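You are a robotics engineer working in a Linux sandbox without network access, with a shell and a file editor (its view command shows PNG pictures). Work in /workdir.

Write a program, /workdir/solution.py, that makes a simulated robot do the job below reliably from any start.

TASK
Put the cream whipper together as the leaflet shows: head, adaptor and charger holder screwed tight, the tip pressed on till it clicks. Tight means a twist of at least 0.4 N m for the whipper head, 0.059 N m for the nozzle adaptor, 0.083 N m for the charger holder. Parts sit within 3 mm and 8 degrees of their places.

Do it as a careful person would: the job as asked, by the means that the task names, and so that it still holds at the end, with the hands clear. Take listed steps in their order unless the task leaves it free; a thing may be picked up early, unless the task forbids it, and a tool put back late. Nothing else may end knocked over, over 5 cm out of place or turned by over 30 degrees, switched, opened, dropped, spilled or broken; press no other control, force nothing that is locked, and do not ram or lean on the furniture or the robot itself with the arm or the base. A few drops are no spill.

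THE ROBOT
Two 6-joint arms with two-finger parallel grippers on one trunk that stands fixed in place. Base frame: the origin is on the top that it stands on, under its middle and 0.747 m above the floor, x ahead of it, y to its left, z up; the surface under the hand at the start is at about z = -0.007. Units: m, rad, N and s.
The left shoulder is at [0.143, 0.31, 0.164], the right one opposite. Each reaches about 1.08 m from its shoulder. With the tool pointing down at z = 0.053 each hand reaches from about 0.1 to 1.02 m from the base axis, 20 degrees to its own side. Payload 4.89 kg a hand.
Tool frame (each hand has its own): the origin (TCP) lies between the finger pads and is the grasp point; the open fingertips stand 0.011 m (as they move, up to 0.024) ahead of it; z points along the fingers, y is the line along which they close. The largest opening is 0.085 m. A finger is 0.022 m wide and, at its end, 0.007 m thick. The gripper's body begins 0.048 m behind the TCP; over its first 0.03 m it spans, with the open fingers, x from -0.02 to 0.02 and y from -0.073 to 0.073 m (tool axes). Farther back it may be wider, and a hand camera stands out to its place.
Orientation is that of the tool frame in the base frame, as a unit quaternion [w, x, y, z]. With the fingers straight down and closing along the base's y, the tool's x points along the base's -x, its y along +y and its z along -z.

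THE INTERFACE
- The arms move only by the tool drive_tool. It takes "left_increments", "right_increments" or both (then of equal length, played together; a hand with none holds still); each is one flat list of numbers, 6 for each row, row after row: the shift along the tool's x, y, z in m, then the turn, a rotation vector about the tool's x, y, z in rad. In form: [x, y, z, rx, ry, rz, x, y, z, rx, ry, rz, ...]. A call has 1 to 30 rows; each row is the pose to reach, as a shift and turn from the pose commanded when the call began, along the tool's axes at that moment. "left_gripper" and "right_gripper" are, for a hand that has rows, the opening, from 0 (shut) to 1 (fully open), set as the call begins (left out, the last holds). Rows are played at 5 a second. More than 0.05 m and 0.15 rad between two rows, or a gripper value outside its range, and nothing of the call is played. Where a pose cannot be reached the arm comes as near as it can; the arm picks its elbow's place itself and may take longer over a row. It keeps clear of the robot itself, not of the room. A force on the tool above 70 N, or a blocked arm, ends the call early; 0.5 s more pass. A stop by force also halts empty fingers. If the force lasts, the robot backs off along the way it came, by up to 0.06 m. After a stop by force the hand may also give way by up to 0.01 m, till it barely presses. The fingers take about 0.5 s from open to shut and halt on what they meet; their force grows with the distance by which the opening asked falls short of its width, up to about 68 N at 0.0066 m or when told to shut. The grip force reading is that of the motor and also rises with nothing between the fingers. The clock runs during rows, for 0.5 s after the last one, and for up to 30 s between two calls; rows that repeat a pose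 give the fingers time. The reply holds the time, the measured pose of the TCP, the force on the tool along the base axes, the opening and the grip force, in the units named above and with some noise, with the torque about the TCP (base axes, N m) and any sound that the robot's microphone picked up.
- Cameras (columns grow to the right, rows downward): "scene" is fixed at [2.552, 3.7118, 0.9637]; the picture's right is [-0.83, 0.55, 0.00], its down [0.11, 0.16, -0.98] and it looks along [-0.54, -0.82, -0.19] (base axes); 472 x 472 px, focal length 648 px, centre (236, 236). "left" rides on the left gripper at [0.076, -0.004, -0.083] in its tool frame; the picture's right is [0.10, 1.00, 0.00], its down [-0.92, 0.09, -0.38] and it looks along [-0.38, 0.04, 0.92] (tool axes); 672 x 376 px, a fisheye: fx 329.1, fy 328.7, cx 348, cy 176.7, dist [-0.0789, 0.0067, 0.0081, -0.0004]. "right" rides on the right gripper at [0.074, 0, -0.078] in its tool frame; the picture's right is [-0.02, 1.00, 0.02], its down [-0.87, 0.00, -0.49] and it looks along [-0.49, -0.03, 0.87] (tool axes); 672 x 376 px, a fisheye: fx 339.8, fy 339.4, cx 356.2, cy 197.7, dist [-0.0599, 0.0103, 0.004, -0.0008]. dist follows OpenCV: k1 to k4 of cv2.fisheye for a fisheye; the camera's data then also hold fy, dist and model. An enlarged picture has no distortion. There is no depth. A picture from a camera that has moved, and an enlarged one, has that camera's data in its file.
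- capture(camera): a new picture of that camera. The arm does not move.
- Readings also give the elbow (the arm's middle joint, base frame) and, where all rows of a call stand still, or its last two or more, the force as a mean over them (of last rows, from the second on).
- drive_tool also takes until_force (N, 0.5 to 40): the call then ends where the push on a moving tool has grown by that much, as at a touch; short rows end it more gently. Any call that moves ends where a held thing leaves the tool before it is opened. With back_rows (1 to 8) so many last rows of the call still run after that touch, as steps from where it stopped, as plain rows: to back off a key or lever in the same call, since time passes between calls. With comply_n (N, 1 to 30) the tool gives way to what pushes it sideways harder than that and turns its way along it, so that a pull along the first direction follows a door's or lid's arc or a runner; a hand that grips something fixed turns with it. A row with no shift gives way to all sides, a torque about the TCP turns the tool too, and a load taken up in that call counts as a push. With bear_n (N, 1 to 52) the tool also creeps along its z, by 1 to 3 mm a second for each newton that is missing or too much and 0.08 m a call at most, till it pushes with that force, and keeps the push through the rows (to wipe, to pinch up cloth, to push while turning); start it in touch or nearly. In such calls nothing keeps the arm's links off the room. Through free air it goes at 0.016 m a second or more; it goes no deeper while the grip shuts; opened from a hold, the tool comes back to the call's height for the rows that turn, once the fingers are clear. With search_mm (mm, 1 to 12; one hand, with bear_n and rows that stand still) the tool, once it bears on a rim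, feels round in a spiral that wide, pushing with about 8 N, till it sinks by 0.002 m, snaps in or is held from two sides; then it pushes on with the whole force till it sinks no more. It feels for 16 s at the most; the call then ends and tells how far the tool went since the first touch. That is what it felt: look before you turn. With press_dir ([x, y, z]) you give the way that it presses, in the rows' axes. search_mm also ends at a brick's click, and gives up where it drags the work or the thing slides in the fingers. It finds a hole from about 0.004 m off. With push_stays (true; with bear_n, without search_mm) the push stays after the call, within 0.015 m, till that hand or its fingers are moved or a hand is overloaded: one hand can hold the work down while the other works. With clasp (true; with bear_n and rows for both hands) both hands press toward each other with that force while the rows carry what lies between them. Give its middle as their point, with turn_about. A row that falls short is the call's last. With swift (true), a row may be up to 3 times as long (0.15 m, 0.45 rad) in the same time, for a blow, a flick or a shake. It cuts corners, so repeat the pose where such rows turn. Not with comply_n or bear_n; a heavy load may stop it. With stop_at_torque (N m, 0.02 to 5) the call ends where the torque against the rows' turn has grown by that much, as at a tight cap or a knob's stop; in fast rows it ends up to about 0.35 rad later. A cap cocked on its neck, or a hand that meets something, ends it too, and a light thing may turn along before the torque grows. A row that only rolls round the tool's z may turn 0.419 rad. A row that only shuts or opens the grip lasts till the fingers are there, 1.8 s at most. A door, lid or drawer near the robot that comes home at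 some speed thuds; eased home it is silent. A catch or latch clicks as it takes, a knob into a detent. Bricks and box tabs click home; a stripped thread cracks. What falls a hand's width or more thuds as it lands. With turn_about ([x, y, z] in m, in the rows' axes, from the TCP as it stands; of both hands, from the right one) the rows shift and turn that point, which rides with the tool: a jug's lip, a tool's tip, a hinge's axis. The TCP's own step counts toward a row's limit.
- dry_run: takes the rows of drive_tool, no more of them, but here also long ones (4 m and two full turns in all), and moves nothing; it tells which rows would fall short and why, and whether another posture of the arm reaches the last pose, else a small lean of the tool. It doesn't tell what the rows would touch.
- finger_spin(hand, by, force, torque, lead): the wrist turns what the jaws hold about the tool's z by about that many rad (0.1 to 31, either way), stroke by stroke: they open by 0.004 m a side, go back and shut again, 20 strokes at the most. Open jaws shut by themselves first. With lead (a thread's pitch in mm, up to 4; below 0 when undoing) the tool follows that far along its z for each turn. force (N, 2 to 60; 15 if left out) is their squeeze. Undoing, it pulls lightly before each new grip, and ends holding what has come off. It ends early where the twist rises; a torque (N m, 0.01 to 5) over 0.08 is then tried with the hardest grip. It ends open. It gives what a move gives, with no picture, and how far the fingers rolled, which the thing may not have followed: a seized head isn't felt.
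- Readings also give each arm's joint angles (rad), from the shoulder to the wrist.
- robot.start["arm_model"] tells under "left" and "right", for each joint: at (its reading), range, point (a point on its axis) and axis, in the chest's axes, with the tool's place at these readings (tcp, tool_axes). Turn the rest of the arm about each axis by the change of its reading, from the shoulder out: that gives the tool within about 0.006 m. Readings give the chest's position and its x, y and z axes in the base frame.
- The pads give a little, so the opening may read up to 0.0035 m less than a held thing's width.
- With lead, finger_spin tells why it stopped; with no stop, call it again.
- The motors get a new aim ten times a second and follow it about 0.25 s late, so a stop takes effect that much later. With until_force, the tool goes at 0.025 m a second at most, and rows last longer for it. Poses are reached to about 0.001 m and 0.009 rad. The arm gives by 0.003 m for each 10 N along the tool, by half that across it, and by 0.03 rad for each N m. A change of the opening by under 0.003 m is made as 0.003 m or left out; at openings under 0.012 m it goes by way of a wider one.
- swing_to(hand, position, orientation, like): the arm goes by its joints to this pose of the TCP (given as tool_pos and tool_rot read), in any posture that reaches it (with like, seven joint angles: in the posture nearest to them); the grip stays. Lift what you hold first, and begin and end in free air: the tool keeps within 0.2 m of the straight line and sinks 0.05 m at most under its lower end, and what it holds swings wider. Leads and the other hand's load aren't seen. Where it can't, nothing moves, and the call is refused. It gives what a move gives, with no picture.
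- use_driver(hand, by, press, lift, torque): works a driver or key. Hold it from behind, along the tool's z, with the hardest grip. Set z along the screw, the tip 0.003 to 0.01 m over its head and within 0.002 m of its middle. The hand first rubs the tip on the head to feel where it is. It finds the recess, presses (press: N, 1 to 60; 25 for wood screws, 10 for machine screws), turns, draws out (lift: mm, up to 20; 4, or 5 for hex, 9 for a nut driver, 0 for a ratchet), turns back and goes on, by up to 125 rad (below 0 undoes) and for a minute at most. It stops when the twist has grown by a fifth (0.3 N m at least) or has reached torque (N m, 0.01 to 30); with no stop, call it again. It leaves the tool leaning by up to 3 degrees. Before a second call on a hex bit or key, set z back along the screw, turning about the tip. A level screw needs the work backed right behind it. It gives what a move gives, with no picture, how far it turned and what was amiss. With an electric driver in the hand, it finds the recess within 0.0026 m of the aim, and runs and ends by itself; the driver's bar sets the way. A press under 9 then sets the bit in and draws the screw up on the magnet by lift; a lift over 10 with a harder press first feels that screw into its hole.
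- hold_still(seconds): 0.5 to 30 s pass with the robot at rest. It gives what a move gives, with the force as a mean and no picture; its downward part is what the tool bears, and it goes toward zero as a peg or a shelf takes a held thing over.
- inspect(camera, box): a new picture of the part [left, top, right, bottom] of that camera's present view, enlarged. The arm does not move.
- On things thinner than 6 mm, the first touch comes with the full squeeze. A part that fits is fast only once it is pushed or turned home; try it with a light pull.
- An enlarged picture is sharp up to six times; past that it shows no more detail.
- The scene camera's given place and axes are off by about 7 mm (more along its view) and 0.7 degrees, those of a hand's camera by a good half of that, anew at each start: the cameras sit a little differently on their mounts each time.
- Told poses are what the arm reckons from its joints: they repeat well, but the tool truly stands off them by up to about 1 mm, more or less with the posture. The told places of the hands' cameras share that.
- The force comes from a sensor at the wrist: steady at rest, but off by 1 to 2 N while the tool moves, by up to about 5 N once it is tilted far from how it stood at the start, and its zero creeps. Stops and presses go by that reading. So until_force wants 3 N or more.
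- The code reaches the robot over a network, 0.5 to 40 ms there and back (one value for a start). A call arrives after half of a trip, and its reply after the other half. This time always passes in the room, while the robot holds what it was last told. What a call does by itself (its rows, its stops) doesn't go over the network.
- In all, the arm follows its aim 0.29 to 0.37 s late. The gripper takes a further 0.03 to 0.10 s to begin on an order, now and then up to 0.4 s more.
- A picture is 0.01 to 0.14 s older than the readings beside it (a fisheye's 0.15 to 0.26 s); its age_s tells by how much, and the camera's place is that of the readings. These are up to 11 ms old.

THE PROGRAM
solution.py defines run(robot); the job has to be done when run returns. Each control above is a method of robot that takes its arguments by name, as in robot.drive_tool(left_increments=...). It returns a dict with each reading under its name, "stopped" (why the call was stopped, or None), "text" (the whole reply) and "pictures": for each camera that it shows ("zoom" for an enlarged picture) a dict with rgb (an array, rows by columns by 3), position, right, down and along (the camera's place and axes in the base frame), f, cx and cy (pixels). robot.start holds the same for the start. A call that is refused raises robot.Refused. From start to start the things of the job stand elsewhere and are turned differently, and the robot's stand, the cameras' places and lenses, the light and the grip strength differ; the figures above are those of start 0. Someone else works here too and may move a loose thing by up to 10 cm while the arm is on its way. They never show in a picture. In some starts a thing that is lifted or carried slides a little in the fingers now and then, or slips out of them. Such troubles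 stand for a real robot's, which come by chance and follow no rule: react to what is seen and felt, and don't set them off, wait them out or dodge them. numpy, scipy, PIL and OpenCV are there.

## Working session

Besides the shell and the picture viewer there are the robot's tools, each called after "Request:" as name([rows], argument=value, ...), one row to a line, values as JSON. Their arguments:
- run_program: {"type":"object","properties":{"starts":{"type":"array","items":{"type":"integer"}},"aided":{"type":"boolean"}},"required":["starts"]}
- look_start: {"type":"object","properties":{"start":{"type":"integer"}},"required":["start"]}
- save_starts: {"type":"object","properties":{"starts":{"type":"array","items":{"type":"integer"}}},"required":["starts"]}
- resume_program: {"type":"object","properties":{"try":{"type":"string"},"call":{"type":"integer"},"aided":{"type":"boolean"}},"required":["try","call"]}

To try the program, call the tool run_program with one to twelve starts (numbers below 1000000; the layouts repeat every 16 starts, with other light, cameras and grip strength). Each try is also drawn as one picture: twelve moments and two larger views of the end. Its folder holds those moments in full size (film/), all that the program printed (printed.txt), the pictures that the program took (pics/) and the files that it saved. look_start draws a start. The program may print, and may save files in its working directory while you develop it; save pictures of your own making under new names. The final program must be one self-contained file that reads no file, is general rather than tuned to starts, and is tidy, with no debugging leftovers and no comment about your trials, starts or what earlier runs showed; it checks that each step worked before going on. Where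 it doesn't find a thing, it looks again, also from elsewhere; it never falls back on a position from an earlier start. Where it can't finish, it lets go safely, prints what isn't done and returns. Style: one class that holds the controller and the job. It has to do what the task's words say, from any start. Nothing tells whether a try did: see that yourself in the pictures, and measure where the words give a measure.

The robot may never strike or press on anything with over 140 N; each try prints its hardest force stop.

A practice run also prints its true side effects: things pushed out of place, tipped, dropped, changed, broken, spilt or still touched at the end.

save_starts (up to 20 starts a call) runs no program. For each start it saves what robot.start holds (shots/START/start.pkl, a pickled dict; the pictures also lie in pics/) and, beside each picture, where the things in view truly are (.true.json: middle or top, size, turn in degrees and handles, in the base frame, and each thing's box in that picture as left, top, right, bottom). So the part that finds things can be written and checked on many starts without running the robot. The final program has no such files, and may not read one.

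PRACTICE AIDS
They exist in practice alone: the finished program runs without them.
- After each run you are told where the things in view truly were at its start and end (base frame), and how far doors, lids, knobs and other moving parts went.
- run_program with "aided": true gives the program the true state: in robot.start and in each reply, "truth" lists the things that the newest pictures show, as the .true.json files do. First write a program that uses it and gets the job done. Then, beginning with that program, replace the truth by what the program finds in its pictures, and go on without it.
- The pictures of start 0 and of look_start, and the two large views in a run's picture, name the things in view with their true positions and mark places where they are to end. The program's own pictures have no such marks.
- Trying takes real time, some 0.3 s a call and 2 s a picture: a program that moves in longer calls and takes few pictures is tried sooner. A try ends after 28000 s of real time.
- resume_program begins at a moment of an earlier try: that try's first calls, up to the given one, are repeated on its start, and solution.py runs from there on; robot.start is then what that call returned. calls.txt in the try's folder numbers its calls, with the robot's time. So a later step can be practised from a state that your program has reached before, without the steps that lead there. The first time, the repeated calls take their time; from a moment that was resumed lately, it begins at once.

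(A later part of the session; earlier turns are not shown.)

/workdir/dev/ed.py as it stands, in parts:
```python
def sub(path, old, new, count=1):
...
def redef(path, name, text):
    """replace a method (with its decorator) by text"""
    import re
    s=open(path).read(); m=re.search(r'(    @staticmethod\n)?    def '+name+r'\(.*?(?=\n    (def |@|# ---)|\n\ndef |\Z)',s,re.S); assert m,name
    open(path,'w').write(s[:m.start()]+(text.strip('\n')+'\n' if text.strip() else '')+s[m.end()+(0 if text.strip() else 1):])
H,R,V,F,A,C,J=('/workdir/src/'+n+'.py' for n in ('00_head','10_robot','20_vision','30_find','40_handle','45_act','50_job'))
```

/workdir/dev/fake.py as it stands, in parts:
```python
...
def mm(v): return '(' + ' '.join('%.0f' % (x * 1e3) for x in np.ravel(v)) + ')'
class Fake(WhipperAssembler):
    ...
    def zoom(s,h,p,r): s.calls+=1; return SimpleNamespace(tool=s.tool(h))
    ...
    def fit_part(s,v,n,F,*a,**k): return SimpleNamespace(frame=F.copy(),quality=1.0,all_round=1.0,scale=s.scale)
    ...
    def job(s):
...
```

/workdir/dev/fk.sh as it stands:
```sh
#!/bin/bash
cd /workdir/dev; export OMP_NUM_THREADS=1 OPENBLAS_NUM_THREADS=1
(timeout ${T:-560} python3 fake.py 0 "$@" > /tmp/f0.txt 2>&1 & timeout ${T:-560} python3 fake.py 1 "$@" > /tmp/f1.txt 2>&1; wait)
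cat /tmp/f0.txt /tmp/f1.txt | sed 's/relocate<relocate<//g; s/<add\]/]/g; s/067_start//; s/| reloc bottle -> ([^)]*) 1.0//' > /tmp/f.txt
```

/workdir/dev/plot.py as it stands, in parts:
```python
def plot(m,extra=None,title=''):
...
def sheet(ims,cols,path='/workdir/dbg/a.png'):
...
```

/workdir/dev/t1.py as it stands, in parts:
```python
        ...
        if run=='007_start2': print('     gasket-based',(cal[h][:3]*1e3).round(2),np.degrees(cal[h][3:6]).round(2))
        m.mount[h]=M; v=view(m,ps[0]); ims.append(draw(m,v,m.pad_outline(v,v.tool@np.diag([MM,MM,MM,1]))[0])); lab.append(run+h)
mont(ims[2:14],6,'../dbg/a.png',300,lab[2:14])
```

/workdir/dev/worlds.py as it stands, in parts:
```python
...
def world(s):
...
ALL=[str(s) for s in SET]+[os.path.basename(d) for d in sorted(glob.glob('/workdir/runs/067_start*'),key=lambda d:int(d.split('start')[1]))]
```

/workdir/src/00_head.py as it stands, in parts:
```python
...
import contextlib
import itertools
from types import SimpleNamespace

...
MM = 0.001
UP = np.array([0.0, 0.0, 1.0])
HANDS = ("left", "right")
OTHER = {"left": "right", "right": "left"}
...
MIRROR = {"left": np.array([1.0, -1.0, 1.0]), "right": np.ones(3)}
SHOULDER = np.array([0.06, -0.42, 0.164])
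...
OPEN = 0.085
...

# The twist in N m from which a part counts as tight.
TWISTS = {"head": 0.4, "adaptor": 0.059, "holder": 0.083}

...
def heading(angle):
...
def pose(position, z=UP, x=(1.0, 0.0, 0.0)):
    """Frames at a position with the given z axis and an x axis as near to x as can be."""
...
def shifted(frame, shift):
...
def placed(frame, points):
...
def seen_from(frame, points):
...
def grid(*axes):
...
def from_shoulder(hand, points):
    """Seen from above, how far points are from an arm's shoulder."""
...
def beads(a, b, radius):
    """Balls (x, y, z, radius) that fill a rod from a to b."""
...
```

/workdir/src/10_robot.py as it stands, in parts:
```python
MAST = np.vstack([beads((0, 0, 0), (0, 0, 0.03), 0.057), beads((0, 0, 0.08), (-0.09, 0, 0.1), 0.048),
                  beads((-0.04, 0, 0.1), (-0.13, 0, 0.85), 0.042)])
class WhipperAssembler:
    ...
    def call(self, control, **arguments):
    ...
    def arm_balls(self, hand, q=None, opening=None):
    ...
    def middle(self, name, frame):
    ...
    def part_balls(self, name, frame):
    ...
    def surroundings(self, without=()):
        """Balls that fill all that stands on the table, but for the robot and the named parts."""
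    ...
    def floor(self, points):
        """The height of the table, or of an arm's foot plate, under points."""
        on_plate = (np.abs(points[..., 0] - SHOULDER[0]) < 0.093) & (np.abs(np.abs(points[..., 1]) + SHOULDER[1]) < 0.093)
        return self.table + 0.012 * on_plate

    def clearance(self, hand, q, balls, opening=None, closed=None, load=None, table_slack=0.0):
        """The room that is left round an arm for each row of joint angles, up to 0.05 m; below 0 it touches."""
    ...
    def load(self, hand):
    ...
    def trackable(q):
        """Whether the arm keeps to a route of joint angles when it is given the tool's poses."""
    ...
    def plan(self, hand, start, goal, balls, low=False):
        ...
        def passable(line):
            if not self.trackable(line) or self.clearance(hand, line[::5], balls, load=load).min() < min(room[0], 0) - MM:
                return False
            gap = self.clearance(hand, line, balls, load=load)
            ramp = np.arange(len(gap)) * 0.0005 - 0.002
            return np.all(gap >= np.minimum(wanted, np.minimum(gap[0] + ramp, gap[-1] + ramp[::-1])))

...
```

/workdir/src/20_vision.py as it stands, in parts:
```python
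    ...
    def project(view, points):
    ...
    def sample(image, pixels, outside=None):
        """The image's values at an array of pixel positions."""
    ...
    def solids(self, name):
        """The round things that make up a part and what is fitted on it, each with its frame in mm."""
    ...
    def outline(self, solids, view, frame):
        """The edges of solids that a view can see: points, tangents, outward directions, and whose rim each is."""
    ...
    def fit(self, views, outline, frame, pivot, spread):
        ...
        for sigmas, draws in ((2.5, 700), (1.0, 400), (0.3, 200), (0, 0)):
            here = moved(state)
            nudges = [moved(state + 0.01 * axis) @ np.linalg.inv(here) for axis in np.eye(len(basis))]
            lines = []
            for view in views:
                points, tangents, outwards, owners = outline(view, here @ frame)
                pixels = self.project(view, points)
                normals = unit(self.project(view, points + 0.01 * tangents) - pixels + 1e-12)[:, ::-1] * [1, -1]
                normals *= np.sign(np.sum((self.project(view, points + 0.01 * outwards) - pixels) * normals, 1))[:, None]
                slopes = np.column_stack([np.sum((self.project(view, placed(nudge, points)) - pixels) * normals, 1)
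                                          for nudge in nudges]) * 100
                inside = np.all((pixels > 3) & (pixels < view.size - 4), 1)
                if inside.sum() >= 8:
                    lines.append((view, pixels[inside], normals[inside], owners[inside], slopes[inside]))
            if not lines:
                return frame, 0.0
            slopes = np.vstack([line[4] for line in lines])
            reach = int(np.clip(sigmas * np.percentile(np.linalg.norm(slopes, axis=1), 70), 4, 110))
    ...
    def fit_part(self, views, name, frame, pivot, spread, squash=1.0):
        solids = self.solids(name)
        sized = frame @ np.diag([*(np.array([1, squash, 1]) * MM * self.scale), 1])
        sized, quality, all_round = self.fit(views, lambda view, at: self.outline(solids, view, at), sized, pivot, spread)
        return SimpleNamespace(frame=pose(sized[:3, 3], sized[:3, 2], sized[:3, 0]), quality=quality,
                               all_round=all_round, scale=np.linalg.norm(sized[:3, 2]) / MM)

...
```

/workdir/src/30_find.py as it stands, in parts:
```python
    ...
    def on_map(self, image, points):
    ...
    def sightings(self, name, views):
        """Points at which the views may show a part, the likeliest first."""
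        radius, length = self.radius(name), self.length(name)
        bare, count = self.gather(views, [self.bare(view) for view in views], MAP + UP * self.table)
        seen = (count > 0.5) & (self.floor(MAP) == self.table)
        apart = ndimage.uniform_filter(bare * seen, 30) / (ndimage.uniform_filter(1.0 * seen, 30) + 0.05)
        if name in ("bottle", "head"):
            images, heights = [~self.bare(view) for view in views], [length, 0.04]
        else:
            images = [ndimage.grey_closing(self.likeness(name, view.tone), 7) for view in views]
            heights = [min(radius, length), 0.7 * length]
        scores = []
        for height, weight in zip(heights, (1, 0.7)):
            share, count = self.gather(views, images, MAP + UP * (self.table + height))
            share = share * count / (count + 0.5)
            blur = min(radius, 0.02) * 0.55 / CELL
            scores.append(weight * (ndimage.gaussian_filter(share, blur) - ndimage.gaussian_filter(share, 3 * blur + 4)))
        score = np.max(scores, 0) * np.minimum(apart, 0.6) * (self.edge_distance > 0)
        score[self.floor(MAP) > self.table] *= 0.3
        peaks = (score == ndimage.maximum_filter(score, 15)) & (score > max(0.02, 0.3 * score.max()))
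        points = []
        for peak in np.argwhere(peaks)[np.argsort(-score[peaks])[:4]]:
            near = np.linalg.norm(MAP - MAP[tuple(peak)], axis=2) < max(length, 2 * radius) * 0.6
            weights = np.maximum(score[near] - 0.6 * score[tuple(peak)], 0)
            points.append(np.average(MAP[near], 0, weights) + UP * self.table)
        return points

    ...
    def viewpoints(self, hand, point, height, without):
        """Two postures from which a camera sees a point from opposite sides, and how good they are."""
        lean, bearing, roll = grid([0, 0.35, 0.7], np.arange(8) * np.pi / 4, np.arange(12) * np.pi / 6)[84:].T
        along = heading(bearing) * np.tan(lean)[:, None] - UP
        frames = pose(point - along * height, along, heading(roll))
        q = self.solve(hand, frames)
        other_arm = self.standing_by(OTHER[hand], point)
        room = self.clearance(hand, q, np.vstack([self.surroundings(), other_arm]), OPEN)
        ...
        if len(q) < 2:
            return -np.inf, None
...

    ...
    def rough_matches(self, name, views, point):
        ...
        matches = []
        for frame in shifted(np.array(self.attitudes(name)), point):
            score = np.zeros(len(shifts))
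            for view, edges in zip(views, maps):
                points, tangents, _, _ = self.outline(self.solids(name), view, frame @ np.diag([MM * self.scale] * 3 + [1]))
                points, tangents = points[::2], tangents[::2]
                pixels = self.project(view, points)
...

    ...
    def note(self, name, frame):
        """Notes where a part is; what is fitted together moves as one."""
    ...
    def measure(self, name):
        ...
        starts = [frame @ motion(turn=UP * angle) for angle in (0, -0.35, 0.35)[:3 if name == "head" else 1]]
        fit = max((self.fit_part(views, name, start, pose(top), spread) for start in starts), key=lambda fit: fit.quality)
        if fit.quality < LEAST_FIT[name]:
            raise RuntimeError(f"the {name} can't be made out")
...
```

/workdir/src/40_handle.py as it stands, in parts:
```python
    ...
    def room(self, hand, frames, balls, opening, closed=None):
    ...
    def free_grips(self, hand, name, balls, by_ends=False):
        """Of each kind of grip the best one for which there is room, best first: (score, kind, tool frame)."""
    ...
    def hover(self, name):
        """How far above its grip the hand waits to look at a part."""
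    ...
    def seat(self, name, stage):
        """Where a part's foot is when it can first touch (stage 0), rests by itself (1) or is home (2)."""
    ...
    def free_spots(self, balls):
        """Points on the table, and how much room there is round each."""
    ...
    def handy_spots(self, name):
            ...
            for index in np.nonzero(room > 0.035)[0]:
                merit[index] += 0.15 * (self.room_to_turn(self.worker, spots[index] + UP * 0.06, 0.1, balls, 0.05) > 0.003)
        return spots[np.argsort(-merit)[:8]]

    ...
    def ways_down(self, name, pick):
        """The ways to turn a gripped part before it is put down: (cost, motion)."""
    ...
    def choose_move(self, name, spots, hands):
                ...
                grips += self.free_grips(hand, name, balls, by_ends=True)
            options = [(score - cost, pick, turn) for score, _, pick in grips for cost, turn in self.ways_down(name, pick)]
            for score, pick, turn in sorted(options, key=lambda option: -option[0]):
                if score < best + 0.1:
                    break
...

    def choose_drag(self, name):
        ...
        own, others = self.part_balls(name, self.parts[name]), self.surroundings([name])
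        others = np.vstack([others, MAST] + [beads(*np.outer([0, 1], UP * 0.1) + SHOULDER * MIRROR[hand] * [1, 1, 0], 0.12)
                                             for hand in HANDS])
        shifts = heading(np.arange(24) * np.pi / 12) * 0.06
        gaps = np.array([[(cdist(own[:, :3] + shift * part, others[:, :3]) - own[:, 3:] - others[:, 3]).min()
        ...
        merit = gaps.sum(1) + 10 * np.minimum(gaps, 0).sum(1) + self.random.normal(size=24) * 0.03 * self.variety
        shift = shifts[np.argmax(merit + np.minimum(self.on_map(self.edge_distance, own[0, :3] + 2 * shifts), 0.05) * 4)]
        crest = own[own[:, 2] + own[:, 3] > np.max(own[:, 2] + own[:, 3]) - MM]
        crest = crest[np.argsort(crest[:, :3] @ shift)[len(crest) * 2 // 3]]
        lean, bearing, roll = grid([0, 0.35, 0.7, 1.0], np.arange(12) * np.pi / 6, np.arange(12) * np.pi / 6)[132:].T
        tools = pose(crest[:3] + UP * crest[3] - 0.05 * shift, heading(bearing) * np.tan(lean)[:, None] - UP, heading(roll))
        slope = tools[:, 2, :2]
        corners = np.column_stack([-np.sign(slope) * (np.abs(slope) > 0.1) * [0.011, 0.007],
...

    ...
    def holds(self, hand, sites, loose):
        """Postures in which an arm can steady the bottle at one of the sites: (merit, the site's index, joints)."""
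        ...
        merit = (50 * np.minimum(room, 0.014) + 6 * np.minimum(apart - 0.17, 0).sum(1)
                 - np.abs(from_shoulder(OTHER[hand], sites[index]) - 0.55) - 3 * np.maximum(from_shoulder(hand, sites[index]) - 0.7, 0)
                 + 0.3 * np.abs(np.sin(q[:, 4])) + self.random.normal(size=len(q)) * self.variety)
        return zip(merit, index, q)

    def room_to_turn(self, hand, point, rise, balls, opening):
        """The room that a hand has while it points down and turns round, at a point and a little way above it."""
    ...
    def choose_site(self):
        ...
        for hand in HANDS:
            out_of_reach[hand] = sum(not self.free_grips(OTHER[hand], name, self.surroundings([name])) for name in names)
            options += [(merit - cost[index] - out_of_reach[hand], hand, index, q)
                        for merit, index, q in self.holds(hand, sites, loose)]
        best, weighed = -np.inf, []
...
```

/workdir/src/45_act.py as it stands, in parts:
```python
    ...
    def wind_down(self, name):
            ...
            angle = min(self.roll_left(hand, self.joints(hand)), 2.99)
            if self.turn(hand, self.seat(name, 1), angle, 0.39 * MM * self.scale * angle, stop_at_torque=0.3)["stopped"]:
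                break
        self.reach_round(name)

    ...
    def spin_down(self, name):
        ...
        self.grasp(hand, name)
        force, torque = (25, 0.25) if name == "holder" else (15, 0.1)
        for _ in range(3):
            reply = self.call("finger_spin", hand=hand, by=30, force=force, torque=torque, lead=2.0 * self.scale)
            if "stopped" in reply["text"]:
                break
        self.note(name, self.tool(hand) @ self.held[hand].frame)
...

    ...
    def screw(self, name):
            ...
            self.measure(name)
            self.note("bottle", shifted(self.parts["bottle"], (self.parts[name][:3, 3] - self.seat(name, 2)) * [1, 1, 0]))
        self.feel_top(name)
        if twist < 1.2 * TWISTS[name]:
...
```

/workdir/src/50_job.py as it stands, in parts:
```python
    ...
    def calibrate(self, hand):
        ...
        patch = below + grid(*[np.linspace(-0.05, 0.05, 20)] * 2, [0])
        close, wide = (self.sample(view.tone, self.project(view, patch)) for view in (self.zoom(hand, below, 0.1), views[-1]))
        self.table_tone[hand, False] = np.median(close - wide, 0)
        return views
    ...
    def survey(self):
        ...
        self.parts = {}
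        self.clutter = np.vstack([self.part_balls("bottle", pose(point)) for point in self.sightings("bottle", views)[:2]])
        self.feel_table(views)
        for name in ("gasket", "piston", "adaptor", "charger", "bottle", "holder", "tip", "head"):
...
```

```bash
cd /workdir/dev; python3 - <<'E'
exec(open('ed.py').read())
sub(R,'''        on_plate = (np.abs(points[..., 0] - SHOULDER[0]) < 0.093) & (np.abs(np.abs(points[..., 1]) + SHOULDER[1]) < 0.093)
        return self.table + 0.012 * on_plate
''','''        ahead, aside = points[..., 0] - SHOULDER[0], np.abs(points[..., 1]) + SHOULDER[1]
        return self.table + 0.012 * (np.maximum(np.abs(ahead), np.abs(aside)) < 0.093)
''')
sub(R,'''            if not self.trackable(line) or self.clearance(hand, line[::5], balls, load=load).min() < min(room[0], 0) - MM:
                return False
''','''            if not self.trackable(line):
                return False
            if self.clearance(hand, line[::5], balls, load=load).min() < min(room[0], 0) - MM:
                return False
''')
sub(V,'''                normals *= np.sign(np.sum((self.project(view, points + 0.01 * outwards) - pixels) * normals, 1))[:, None]
''','''                outwards = self.project(view, points + 0.01 * outwards) - pixels
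                normals *= np.sign(np.sum(outwards * normals, 1))[:, None]
''')
sub(V,'''        solids = self.solids(name)
        sized = frame @ np.diag([*(np.array([1, squash, 1]) * MM * self.scale), 1])
        sized, quality, all_round = self.fit(views, lambda view, at: self.outline(solids, view, at), sized, pivot, spread)
''','''        outline = functools.partial(self.outline, self.solids(name))
        sized = frame @ np.diag([*(np.array([1, squash, 1]) * MM * self.scale), 1])
        sized, quality, all_round = self.fit(views, outline, sized, pivot, spread)
''')
sub(H,'import itertools\n','import functools\nimport itertools\n')
sub(F,'''            scores.append(weight * (ndimage.gaussian_filter(share, blur) - ndimage.gaussian_filter(share, 3 * blur + 4)))
''','''            spot, around = ndimage.gaussian_filter(share, blur), ndimage.gaussian_filter(share, 3 * blur + 4)
            scores.append(weight * (spot - around))
''')
sub(F,'''            score = np.zeros(len(shifts))
            for view, edges in zip(views, maps):
                points, tangents, _, _ = self.outline(self.solids(name), view, frame @ np.diag([MM * self.scale] * 3 + [1]))
''','''            score, sized = np.zeros(len(shifts)), frame @ np.diag([MM * self.scale] * 3 + [1])
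            for view, edges in zip(views, maps):
                points, tangents, _, _ = self.outline(self.solids(name), view, sized)
''')
sub(F,'''        fit = max((self.fit_part(views, name, start, pose(top), spread) for start in starts), key=lambda fit: fit.quality)
''','''        fits = [self.fit_part(views, name, start, pose(top), spread) for start in starts]
        fit = max(fits, key=lambda fit: fit.quality)
''')
sub(A,'''                merit[index] += 0.15 * (self.room_to_turn(self.worker, spots[index] + UP * 0.06, 0.1, balls, 0.05) > 0.003)
''','''                if self.room_to_turn(self.worker, spots[index] + UP * 0.06, 0.1, balls, 0.05) > 0.003:
                    merit[index] += 0.15
''')
sub(A,'''            options = [(score - cost, pick, turn) for score, _, pick in grips for cost, turn in self.ways_down(name, pick)]
''','''            options = [(score - cost, pick, turn) for score, _, pick in grips
                       for cost, turn in self.ways_down(name, pick)]
''')
sub(A,'''        others = np.vstack([others, MAST] + [beads(*np.outer([0, 1], UP * 0.1) + SHOULDER * MIRROR[hand] * [1, 1, 0], 0.12)
                                             for hand in HANDS])
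''','''        feet = [SHOULDER * MIRROR[hand] * [1, 1, 0] for hand in HANDS]
        others = np.vstack([others, MAST] + [beads(foot, foot + UP * 0.1, 0.12) for foot in feet])
''')
sub(A,'''        shift = shifts[np.argmax(merit + np.minimum(self.on_map(self.edge_distance, own[0, :3] + 2 * shifts), 0.05) * 4)]
''','''        merit += 4 * np.minimum(self.on_map(self.edge_distance, own[0, :3] + 2 * shifts), 0.05)
        shift = shifts[np.argmax(merit)]
''')
sub(A,'''        tools = pose(crest[:3] + UP * crest[3] - 0.05 * shift, heading(bearing) * np.tan(lean)[:, None] - UP, heading(roll))
''','''        along = heading(bearing) * np.tan(lean)[:, None] - UP
        tools = pose(crest[:3] + UP * crest[3] - 0.05 * shift, along, heading(roll))
''')
sub(A,'''                 - np.abs(from_shoulder(OTHER[hand], sites[index]) - 0.55) - 3 * np.maximum(from_shoulder(hand, sites[index]) - 0.7, 0)
''','''                 - np.abs(from_shoulder(OTHER[hand], sites[index]) - 0.55)
                 - 3 * np.maximum(from_shoulder(hand, sites[index]) - 0.7, 0)
''')
sub(A,'''            out_of_reach[hand] = sum(not self.free_grips(OTHER[hand], name, self.surroundings([name])) for name in names)
''','''            out_of_reach[hand] = sum(not self.free_grips(OTHER[hand], name, self.surroundings([name]))
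                                     for name in names)
''')
sub(C,'''            if self.turn(hand, self.seat(name, 1), angle, 0.39 * MM * self.scale * angle, stop_at_torque=0.3)["stopped"]:
''','''            sink = PITCHES[name] * MM * self.scale * angle / (2 * np.pi)
            if self.turn(hand, self.seat(name, 1), angle, sink, stop_at_torque=0.3)["stopped"]:
''')
sub(C,'''        force, torque = (25, 0.25) if name == "holder" else (15, 0.1)
        for _ in range(3):
            reply = self.call("finger_spin", hand=hand, by=30, force=force, torque=torque, lead=2.0 * self.scale)
''','''        force, torque = (25, 0.25) if name == "holder" else (15, 0.1)
        lead = PITCHES[name] * self.scale
        for _ in range(3):
            reply = self.call("finger_spin", hand=hand, by=30, force=force, torque=torque, lead=lead)
''')
sub(H,'''# The twist in N m from which a part counts as tight.
''','''# Of the parts that are screwed on, the thread's pitch in mm and the twist in N m that counts as tight.
PITCHES = {"head": 2.45, "adaptor": 2.0, "holder": 2.0}
''')
sub(C,'''            self.note("bottle", shifted(self.parts["bottle"], (self.parts[name][:3, 3] - self.seat(name, 2)) * [1, 1, 0]))
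''','''            miss = (self.parts[name][:3, 3] - self.seat(name, 2)) * [1, 1, 0]
            self.note("bottle", shifted(self.parts["bottle"], miss))
''')
sub(J,'''        close, wide = (self.sample(view.tone, self.project(view, patch)) for view in (self.zoom(hand, below, 0.1), views[-1]))
''','''        pair = self.zoom(hand, below, 0.1), views[-1]
        close, wide = (self.sample(view.tone, self.project(view, patch)) for view in pair)
''')
sub(J,'''        self.clutter = np.vstack([self.part_balls("bottle", pose(point)) for point in self.sightings("bottle", views)[:2]])
''','''        tall = self.sightings("bottle", views)[:2]
        self.clutter = np.vstack([self.part_balls("bottle", pose(point)) for point in tall])
''')
E
cat ../src/[0-5]*.py > /tmp/final.py; awk 'length>120{print NR": "length}' /tmp/final.py; python3 - <<'E'
import ast,re,collections
s=open('/tmp/final.py').read(); t=ast.parse(s)
words=collections.Counter(re.findall(r'\w+',s))
for n in ast.walk(t):
    if isinstance(n,ast.FunctionDef):
        if words[n.name]<2: print('unused def',n.name)
        st={x.id for x in ast.walk(n) if isinstance(x,ast.Name) and isinstance(x.ctx,ast.Store)}|{a.arg for a in n.args.args}
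        ld={x.id for x in ast.walk(n) if isinstance(x,ast.Name) and isinstance(x.ctx,ast.Load)}
        if st-ld-{'_'}: print(n.name,st-ld-{'_'})
ld={x.id for x in ast.walk(t) if isinstance(x,ast.Name) and isinstance(x.ctx,ast.Load)}
for n in t.body:
    if isinstance(n,ast.Assign):
        for x in ast.walk(n.targets[0]):
            if isinstance(x,ast.Name) and x.id not in ld: print('unused const',x.id)
    if isinstance(n,(ast.Import,ast.ImportFrom)):
        for a in n.names:
            if (a.asname or a.name) not in ld: print('unused import',a.name)
at=collections.Counter((x.attr,type(x.ctx).__name__) for x in ast.walk(t) if isinstance(x,ast.Attribute))
print([a for (a,c) in at if c=='Store' and (a,'Load') not in at])
meth=[n.name for n in ast.walk(t) if isinstance(n,ast.FunctionDef)]
print([m for m in meth if (m,'Load') not in at and m not in ld])
E
rm -f /tmp/W*.pkl /tmp/S*.pkl; ./fk.sh 0 0; cut -c1-260 /tmp/f.txt
```

```text
unused def run
unused def __init__
hover {'self'}
[]
['run', '__init__']
Traceback (most recent call last):
  File "/workdir/dev/fake.py", line 112, in <module>
    if i%2==part: trial(w,seed+i,slip,eval(sys.argv[4]) if len(sys.argv)>4 else None)
                  ~~~~~^^^^^^^^^^^^^^^^^^^^^^^^^^^^^^^^^^^^^^^^^^^^^^^^^^^^^^^^^^^^^^
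  File "/workdir/dev/fake.py", line 89, in trial
    m=Fake(w,seed,slip,force); t=time.time(); ok=m.job(); ev=[(k,len(list(g))) for k,g in itertools.groupby(m.events)]
  File "/workdir/dev/fake.py", line 8, in __init__
    s.__dict__.update(world(w)); s.true=dict(s.parts); s.rng=np.random.default_rng(seed); s.slip=slip; s.events=[]; s.calls=0; s.between={h:0 for h in HANDS}; s.force=dict(force or {}); s.worst=1
                      ~~~~~^^^
  File "<string>", line 18, in world
  File "<string>", line 8, in survey_data
ValueError: too many values to unpack (expected 2)
Traceback (most recent call last):
  File "/workdir/dev/fake.py", line 112, in <module>
    if i%2==part: trial(w,seed+i,slip,eval(sys.argv[4]) if len(sys.argv)>4 else None)
                  ~~~~~^^^^^^^^^^^^^^^^^^^^^^^^^^^^^^^^^^^^^^^^^^^^^^^^^^^^^^^^^^^^^^
  File "/workdir/dev/fake.py", line 89, in trial
    m=Fake(w,seed,slip,force); t=time.time(); ok=m.job(); ev=[(k,len(list(g))) for k,g in itertools.groupby(m.events)]
  File "/workdir/dev/fake.py", line 8, in __init__
    s.__dict__.update(world(w)); s.true=dict(s.parts); s.rng=np.random.default_rng(seed); s.slip=slip; s.events=[]; s.calls=0; s.between={h:0 for h in HANDS}; s.force=dict(force or {}); s.worst=1
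                      ~~~~~^^^
  File "<string>", line 18, in world
  File "<string>", line 8, in survey_data
ValueError: too many values to unpack (expected 2)
```

```bash
cd /workdir/dev; cat sv.py; grep -n "def hover" -B1 -A3 ../src/40_handle.py
```

```text
exec(open('off.py').read()); sys.path.insert(0,'/workdir/dbg'); from truth import truth
import os
def survey_data(s,run='040'):
    m=machine(s); P=loadp(f'/workdir/runs/{run}_start{s}/*survey.pkl'); V=[view(m,p) for p in P]
    for h in HANDS:
        t=np.vstack([m.sample(v.tone,m.project(v,grid(np.arange(.1,.4,.01),np.arange(-.3,.3,.01),[0])))[m.sample(v.clear.astype(np.float32),m.project(v,grid(np.arange(.1,.4,.01),np.arange(-.3,.3,.01),[0])),0)>.9] for v in V if v.hand==h])
        m.table_tone[h]=np.median(t,0)
        m.mount[h],q=m.fit_mount([view(m,p) for p in loadp(f'/workdir/runs/{run}_start{s}/*finger.pkl') if p['hand']==h])
    V=[view(m,p) for p in P]; m.truth=P[-1]['truth']
    return m,V
SET=(0,1,3,4,7,8,9,11,12,14)
def show(a): return np.ascontiguousarray(np.clip(a,0,255).astype(np.uint8)[::-1,::-1])
87-
88:    def hover(self, name):
89-        """How far above its grip the hand waits to look at a part."""
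90-        return 0.07 if name in ("bottle", "head") else 0.05
91-
```

```bash
cd /workdir/dev; python3 - <<'E'
exec(open('ed.py').read())
sub('sv.py','m.table_tone[h]=','m.table_tone[h,True]=')
sub('sv.py','m.mount[h],q=','m.mount[h]=')
sub(A,'    def hover(self, name):','    @staticmethod\n    def hover(name):')
E
./fk.sh 0 0; cut -c1-260 /tmp/f.txt
```

```text
0 0 OK 404 calls 18s | site right (205 -35) 6s  | reloc tip -> (434 147) -0.0
3 2 OK 437 calls 21s | site left (345 140) 7s  | reloc head -> (415 -245) 1.0 | reloc tip -> (415 -210) 1.0
7 4 OK 406 calls 17s | site left (205 35) 5s  | reloc tip -> (345 -175) 1.0
9 6 OK 406 calls 18s | site left (205 35) 6s  | reloc tip -> (450 -315) 1.0
12 8 OK 465 calls 28s | site left (135 -105) 8s  | reloc gasket -> (485 -210) 1.0 | reloc charger -> (533 -274) 0.0 | reloc tip -> (275 -175) 1.0
96 10 OK 378 calls 14s | site right (240 0) 5s 
99 12 OK 447 calls 26s | site right (450 -280) 14s  | reloc head -> (170 0) 1.0 | reloc tip -> (170 0) 1.0
101 14 OK 429 calls 23s | site left (275 -35) 8s  | reloc gasket -> (450 -245) 1.0 | reloc tip -> (401 -175) -0.0
103 16 OK 408 calls 18s | site left (205 35) 5s  | reloc tip -> (310 -70) 1.0
105 18 OK 403 calls 18s | site left (205 35) 6s  | reloc tip -> (345 -280) 1.0
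108 20 OK 409 calls 34s | site left (135 -105) 5s  | reloc gasket -> (520 -245) 1.0
1 1 OK 381 calls 20s | site right (380 0) 12s 
4 3 OK 376 calls 28s | site left (205 35) 20s 
8 5 OK 403 calls 42s | site right (450 -70) 31s  | reloc tip -> (400 217) -0.0
11 7 OK 406 calls 28s | site left (205 35) 14s  | reloc gasket -> (135 -140) 1.0
```

```bash
cd /workdir/dev; ls /tmp/W*.pkl | tr '\n' ' '; cat > /tmp/t14.py <<'E'
import sys; sys.argv=sys.argv[:1]
exec(open('/workdir/dev/fake.py').read())
ATTEMPTS=2
import faulthandler; faulthandler.dump_traceback_later(200,exit=True)
m=Fake('14',9)
class L(list):
    def append(s,x): print(x,flush=True); list.append(s,x)
m.events=L()
m.job()
E
OMP_NUM_THREADS=1 timeout 250 python3 /tmp/t14.py 2>&1 | tail -40
```

```text
/tmp/W0.pkl /tmp/W067_start101.pkl /tmp/W067_start103.pkl /tmp/W067_start105.pkl /tmp/W067_start108.pkl /tmp/W067_start96.pkl /tmp/W067_start99.pkl /tmp/W1.pkl /tmp/W11.pkl /tmp/W12.pkl /tmp/W14.pkl /tmp/W3.pkl /tmp/W4.pkl /tmp/W7.pkl /tmp/W8.pkl /tmp/W9.pkl Traceback (most recent call last):
  File "/tmp/t14.py", line 2, in <module>
    exec(open('/workdir/dev/fake.py').read())
    ~~~~^^^^^^^^^^^^^^^^^^^^^^^^^^^^^^^^^^^^^
  File "<string>", line 2, in <module>
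  File "<string>", line 2, in <module>
  File "<string>", line 1, in <module>
  File "<string>", line 4, in <module>
ModuleNotFoundError: No module named 'mont'
```

```bash
cd /workdir/dev; cp /tmp/t14.py t14.py; OMP_NUM_THREADS=1 timeout 250 python3 t14.py 2>&1 | tail -40
```

```text
site False False 6s
reloc bottle
site False False 5s
reloc bottle
site False False 5s
reloc bottle
site False False 5s
reloc bottle
!! the bottle can't be steadied [arrange<add]
site False False 5s
reloc bottle
site False False 5s
reloc bottle
site False False 5s
reloc bottle
site False False 5s
reloc bottle
!! the bottle can't be steadied [arrange<add]
```

```bash
cd /workdir/dev; cat plot.py; grep -h "SITE" ../runs/*_start{14,110,174}/log.txt 2>/dev/null; cat > t15.py <<'E'
import sys; sys.argv=sys.argv[:1]
exec(open('/workdir/dev/fake.py').read())
import json
def true_leaf(s):
    for f in sorted(glob.glob(f'/workdir/shots/{s%16}/pics/*.true.json')):
        t=[t for t in json.load(open(f))['things'] if t['name']=='leaflet']
        if t: return t[0]
for w in ALL:
    d=world(w); t=true_leaf(int(w.split('start')[-1])); a=np.radians(t['yaw']); side,back=heading(a),heading(a+np.pi/2); W=t['size'][0]
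    L=(d['leaflet'][:,:3]-np.r_[t['centre'][:2],d['table']])@np.array([back,side,UP]).T+[t['size'][1]/2,0,0]
    L=L.reshape(22,17,3)[[0,-1]][:,[0,-1]].reshape(4,3)
    print(w,'behind face',(L@[.866,0,-.5]*1e3).round(),'side over',((np.abs(L[:,1])-W/2)*1e3).round(),'top over',((L[[1,3],2]-t['size'][2])*1e3).round())
E
OMP_NUM_THREADS=1 timeout 500 python3 t15.py
```

```text
def plot(m,extra=None,title=''):
    im=np.full((520,620,3),255,np.uint8); k=380
    def px(p): return (int(310-p[1]*k),int(380-p[0]*k))
    g=grid(np.arange(-.4,.9,.008),np.arange(-.8,.8,.008),[0])
    for p in g[m.on_map(m.edge_distance,g)>0]: cv2.circle(im,px(p),2,(215,235,215),-1)
    for n,d in m.walls: t=np.cross(n,UP); cv2.line(im,px(n*d+t),px(n*d-t),(0,0,0),2)
    for balls,c in ((m.helping_arm(),(255,170,170)),(m.leaflet,(200,200,120)),(m.clutter,(120,120,120)),(MAST,(180,180,180)))+(((extra,(170,170,255)),) if extra is not None else ()):
        for b in balls: cv2.circle(im,px(b),int(b[3]*k),c,1)
    for h in HANDS: cv2.circle(im,px(SHOULDER*MIRROR[h]),25,(0,0,0),2)
    for n,F in m.parts.items():
        for b in m.part_balls(n,F): cv2.circle(im,px(b),int(b[3]*k),(0,0,200),-1)
        cv2.putText(im,n[:4],tuple(np.add(px(F[:3,3]),(8,-4)).tolist()),0,.4,(0,0,0),1)
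    cv2.putText(im,title,(10,20),0,.6,(0,0,0),1); return im
def sheet(ims,cols,path='/workdir/dbg/a.png'):
    from PIL import Image
    while len(ims)%cols: ims.append(ims[0]*0)
    Image.fromarray(np.vstack([np.hstack(ims[i:i+cols]) for i in range(0,len(ims),cols)])).save(path)
#103 SITE True left ('(275.0 70.0 -8.2)', '(214.8 -394.2 -8.2)', array([ 1.07,  0.41,  2.63,  1.47, -2.22, -0.  ])) 16s
#139 SITE True left ('(275.0 70.0 -8.6)', '(216.0 -393.5 -8.6)', array([ 1.07,  0.41,  2.63,  1.47, -2.22, -0.  ])) 40s
0 behind face [ 3. -0.  3. -0.] side over [-2. -2. 10. 10.] top over [6. 6.]
1 behind face [7. 4. 7. 4.] side over [1. 1. 5. 5.] top over [1. 1.]
3 behind face [10.  6.  6.  3.] side over [14. 13. -0.  1.] top over [4. 4.]
4 behind face [13.  9.  6.  3.] side over [3. 1. 4. 6.] top over [1. 1.]
7 behind face [ 2. -1. 12.  9.] side over [14. 18. -2. -6.] top over [3. 3.]
8 behind face [9. 6. 6. 3.] side over [-1. -2.  5.  6.] top over [1. 1.]
9 behind face [7. 4. 7. 4.] side over [16. 16.  0.  0.] top over [7. 7.]
11 behind face [8. 5. 8. 5.] side over [12. 12. -3. -3.] top over [1. 1.]
12 behind face [ 7.  4.  1. -2.] side over [13. 10. -1.  2.] top over [10. 10.]
14 behind face [-2. -5.  7.  4.] side over [ 9. 12.  0. -4.] top over [8. 8.]
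067_start96 behind face [-0. -4. -0. -4.] side over [ 2.  2. 10. 10.] top over [8. 8.]
067_start98 behind face [7. 4. 7. 4.] side over [-0. -0.  1.  1.] top over [1. 1.]
067_start99 behind face [10.  6.  6.  3.] side over [14. 13. -0.  1.] top over [4. 4.]
067_start100 behind face [5. 2. 8. 5.] side over [3. 4. 4. 3.] top over [1. 1.]
067_start101 behind face [-2. -5. 11.  8.] side over [ 3.  9. -0. -6.] top over [0. 0.]
067_start102 behind face [4. 1. 7. 4.] side over [ 7.  8. -1. -2.] top over [3. 3.]
067_start103 behind face [5. 2. 5. 2.] side over [10. 10. -2. -2.] top over [0. 0.]
067_start104 behind face [9. 6. 6. 3.] side over [-5. -6.  9. 10.] top over [1. 1.]
067_start105 behind face [4. 1. 4. 1.] side over [12. 12.  0.  0.] top over [4. 4.]
067_start107 behind face [8. 5. 8. 5.] side over [12. 12. -3. -3.] top over [1. 1.]
067_start108 behind face [ 3.  0. -3. -6.] side over [13. 10. -1.  1.] top over [10. 10.]
067_start110 behind face [-2. -6.  7.  4.] side over [13. 17.  0. -4.] top over [11. 11.]
```

```bash
cd /workdir/dev; cat > t16.py <<'E'
import sys; W=sys.argv[1:]; sys.argv=sys.argv[:1]
exec(open('/workdir/dev/fake.py').read())
ims=[]
for w in W:
    m=Fake(w,9)
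    spots,room=m.free_spots(m.surroundings(m.fitted)); sites=spots[room>.045]; rm=room[room>.045]
    for hand in HANDS:
        im=plot(m,title=w+' helper '+hand); H=sorted(m.holds(hand,sites,np.zeros((0,3))),key=lambda o:-o[0])
        for i,p in enumerate(sites):
            top=p+UP*.138*m.scale; r1=m.room_to_turn(OTHER[hand],top,.15,m.surroundings(m.fitted),OPEN)
            qs=[q for _,k,q in H if k==i]
            r2=max([m.room_to_turn(OTHER[hand],top+UP*.015,.135,m.arm_balls(hand,q,.06),.075) for q in qs],default=-1) if r1>-.01 else -1
            col=(0,160,0) if r1>.01 and r2>.002 else (255,160,0) if r1>0 and r2>.002 else (0,200,255) if r1>.01 else (255,0,0)
            cv2.circle(im,(int(310-p[1]*380),int(380-p[0]*380)),4 if rm[i]>.06 else 2,col,-1)
            if r1>-.01 and r2>-.01: print(w,hand,mm(p[:2]),'room %.0f'%(rm[i]*1e3),'turn %.0f'%(r1*1e3),'arm %.0f'%(r2*1e3),len(qs))
        ims.append(im)
sheet(ims,2,'/tmp/a.png')
E
OMP_NUM_THREADS=1 timeout 500 python3 t16.py 14
```

```text
14 left (275 70) room 69 turn 6 arm 25 1
14 left (450 -560) room 161 turn 50 arm -3 1
14 right (275 245) room 124 turn 0 arm 0 1
```

View /tmp/a.png

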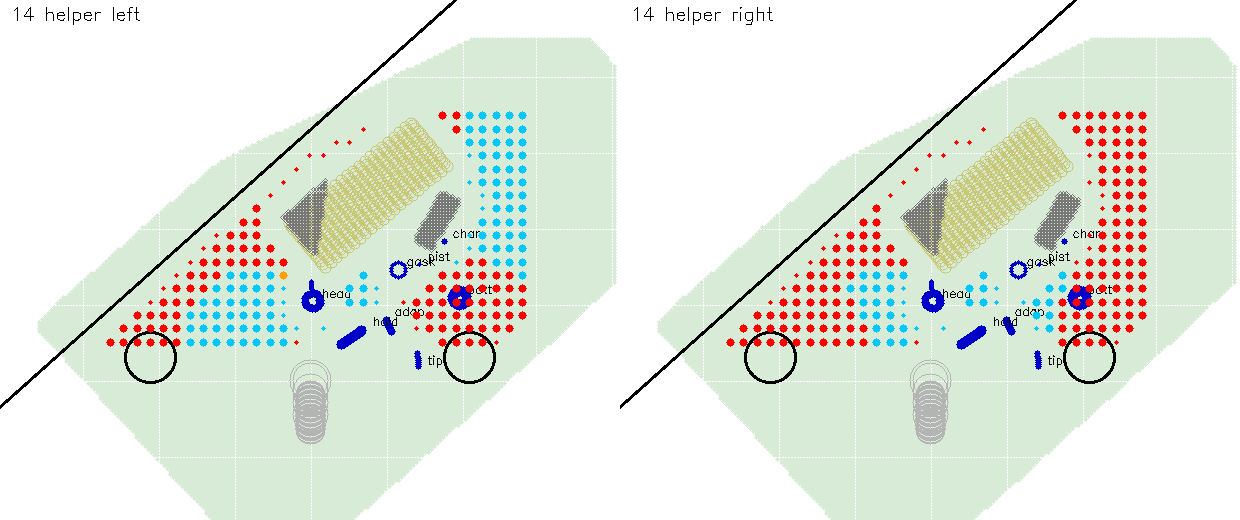

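```bash
cd /workdir/dev; cat > t17.py <<'E'
import sys; sys.argv=sys.argv[:1]
exec(open('/workdir/dev/fake.py').read())
W={}
for w in ALL+['088_start%d'%i for i in range(176,188)]+['085_start173','085_start175']: W.setdefault(int(w.split('start')[-1])%16,w)
ims=[]
for k in sorted(W):
    m=Fake(W[k]); n,d=m.walls[0]; F=pose((0,0,0),UP,n); L=m.leaflet[:,:3].reshape(22,17,3); foot=seen_from(F,L[[0,-1],0])
    P=seen_from(F,[m.middle(n,f) for n,f in m.parts.items()])
    g=placed(F,grid(np.arange(-.5,.3,.005),[.25],[0])); edge=seen_from(F,g[m.on_map(m.edge_distance,g)>0])[0,0]
    print(k,'wall %.0f deg %.2f edge %.2f'%(np.degrees(np.arctan2(n[1],n[0])),d,edge),'leaf',foot.mean(0)[:2].round(2),'yaw %.0f'%np.degrees(np.arctan2(*(foot[1]-foot[0])[:2])),'parts',P.min(0)[:2].round(2),P.max(0)[:2].round(2),'gap %.2f'%np.sort(cdist(P,P).ravel())[len(P)],''.join(n[0] for n,f in m.parts.items() if abs(f[2,2])<.5))
    ims.append(cv2.resize(plot(m,title=str(k)),None,fx=.55,fy=.55,interpolation=cv2.INTER_AREA))
sheet(ims,4,'/tmp/a.png')
E
OMP_NUM_THREADS=1 timeout 500 python3 t17.py
```

```text
0 wall -51 deg 0.50 edge -0.34 leaf [0.26 0.38] yaw 4 parts [-0.12  0.09] [0.13 0.63] gap 0.07 aht
1 wall -2 deg 0.75 edge -0.07 leaf [0.56 0.06] yaw 2 parts [ 0.19 -0.06] [0.47 0.24] gap 0.08 aht
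2 wall 4 deg 0.75 edge -0.06 leaf [ 0.52 -0.  ] yaw -1 parts [ 0.11 -0.07] [0.48 0.3 ] gap 0.08 aht
3 wall 43 deg 0.50 edge -0.34 leaf [ 0.29 -0.44] yaw 3 parts [-0.05 -0.69] [ 0.2  -0.11] gap 0.08 aht
4 wall -4 deg 0.77 edge -0.05 leaf [0.58 0.13] yaw -9 parts [ 0.15 -0.25] [0.48 0.3 ] gap 0.07 aht
5 wall 49 deg 0.52 edge -0.32 leaf [ 0.28 -0.39] yaw -7 parts [-0.11 -0.59] [ 0.18 -0.12] gap 0.05 aht
6 wall 37 deg 0.54 edge -0.31 leaf [ 0.33 -0.49] yaw 13 parts [-0.07 -0.53] [ 0.18 -0.22] gap 0.06 aht
7 wall 47 deg 0.51 edge -0.35 leaf [ 0.28 -0.39] yaw 5 parts [-0.07 -0.64] [ 0.07 -0.17] gap 0.04 aht
8 wall 5 deg 0.72 edge -0.10 leaf [0.54 0.19] yaw -1 parts [ 0.07 -0.01] [0.44 0.21] gap 0.05 aht
9 wall 36 deg 0.52 edge -0.34 leaf [ 0.3  -0.34] yaw -8 parts [-0.03 -0.61] [ 0.28 -0.14] gap 0.06 aht
10 wall 44 deg 0.48 edge -0.37 leaf [ 0.24 -0.44] yaw 17 parts [-0.09 -0.64] [ 0.15 -0.14] gap 0.06 aht
11 wall 47 deg 0.51 edge -0.35 leaf [ 0.27 -0.39] yaw 9 parts [-0.12 -0.66] [ 0.17 -0.23] gap 0.07 aht
12 wall 45 deg 0.50 edge -0.34 leaf [ 0.28 -0.34] yaw -14 parts [-0.14 -0.39] [ 0.14 -0.16] gap 0.04 acht
13 wall 46 deg 0.50 edge -0.34 leaf [ 0.27 -0.36] yaw -10 parts [-0.14 -0.61] [ 0.17 -0.26] gap 0.07 aht
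14 wall 42 deg 0.49 edge -0.35 leaf [ 0.19 -0.44] yaw 2 parts [-0.15 -0.51] [ 0.15 -0.14] gap 0.06 aht
15 wall -7 deg 0.76 edge -0.05 leaf [0.55 0.15] yaw 6 parts [ 0.16 -0.17] [0.44 0.32] gap 0.07 aht
```

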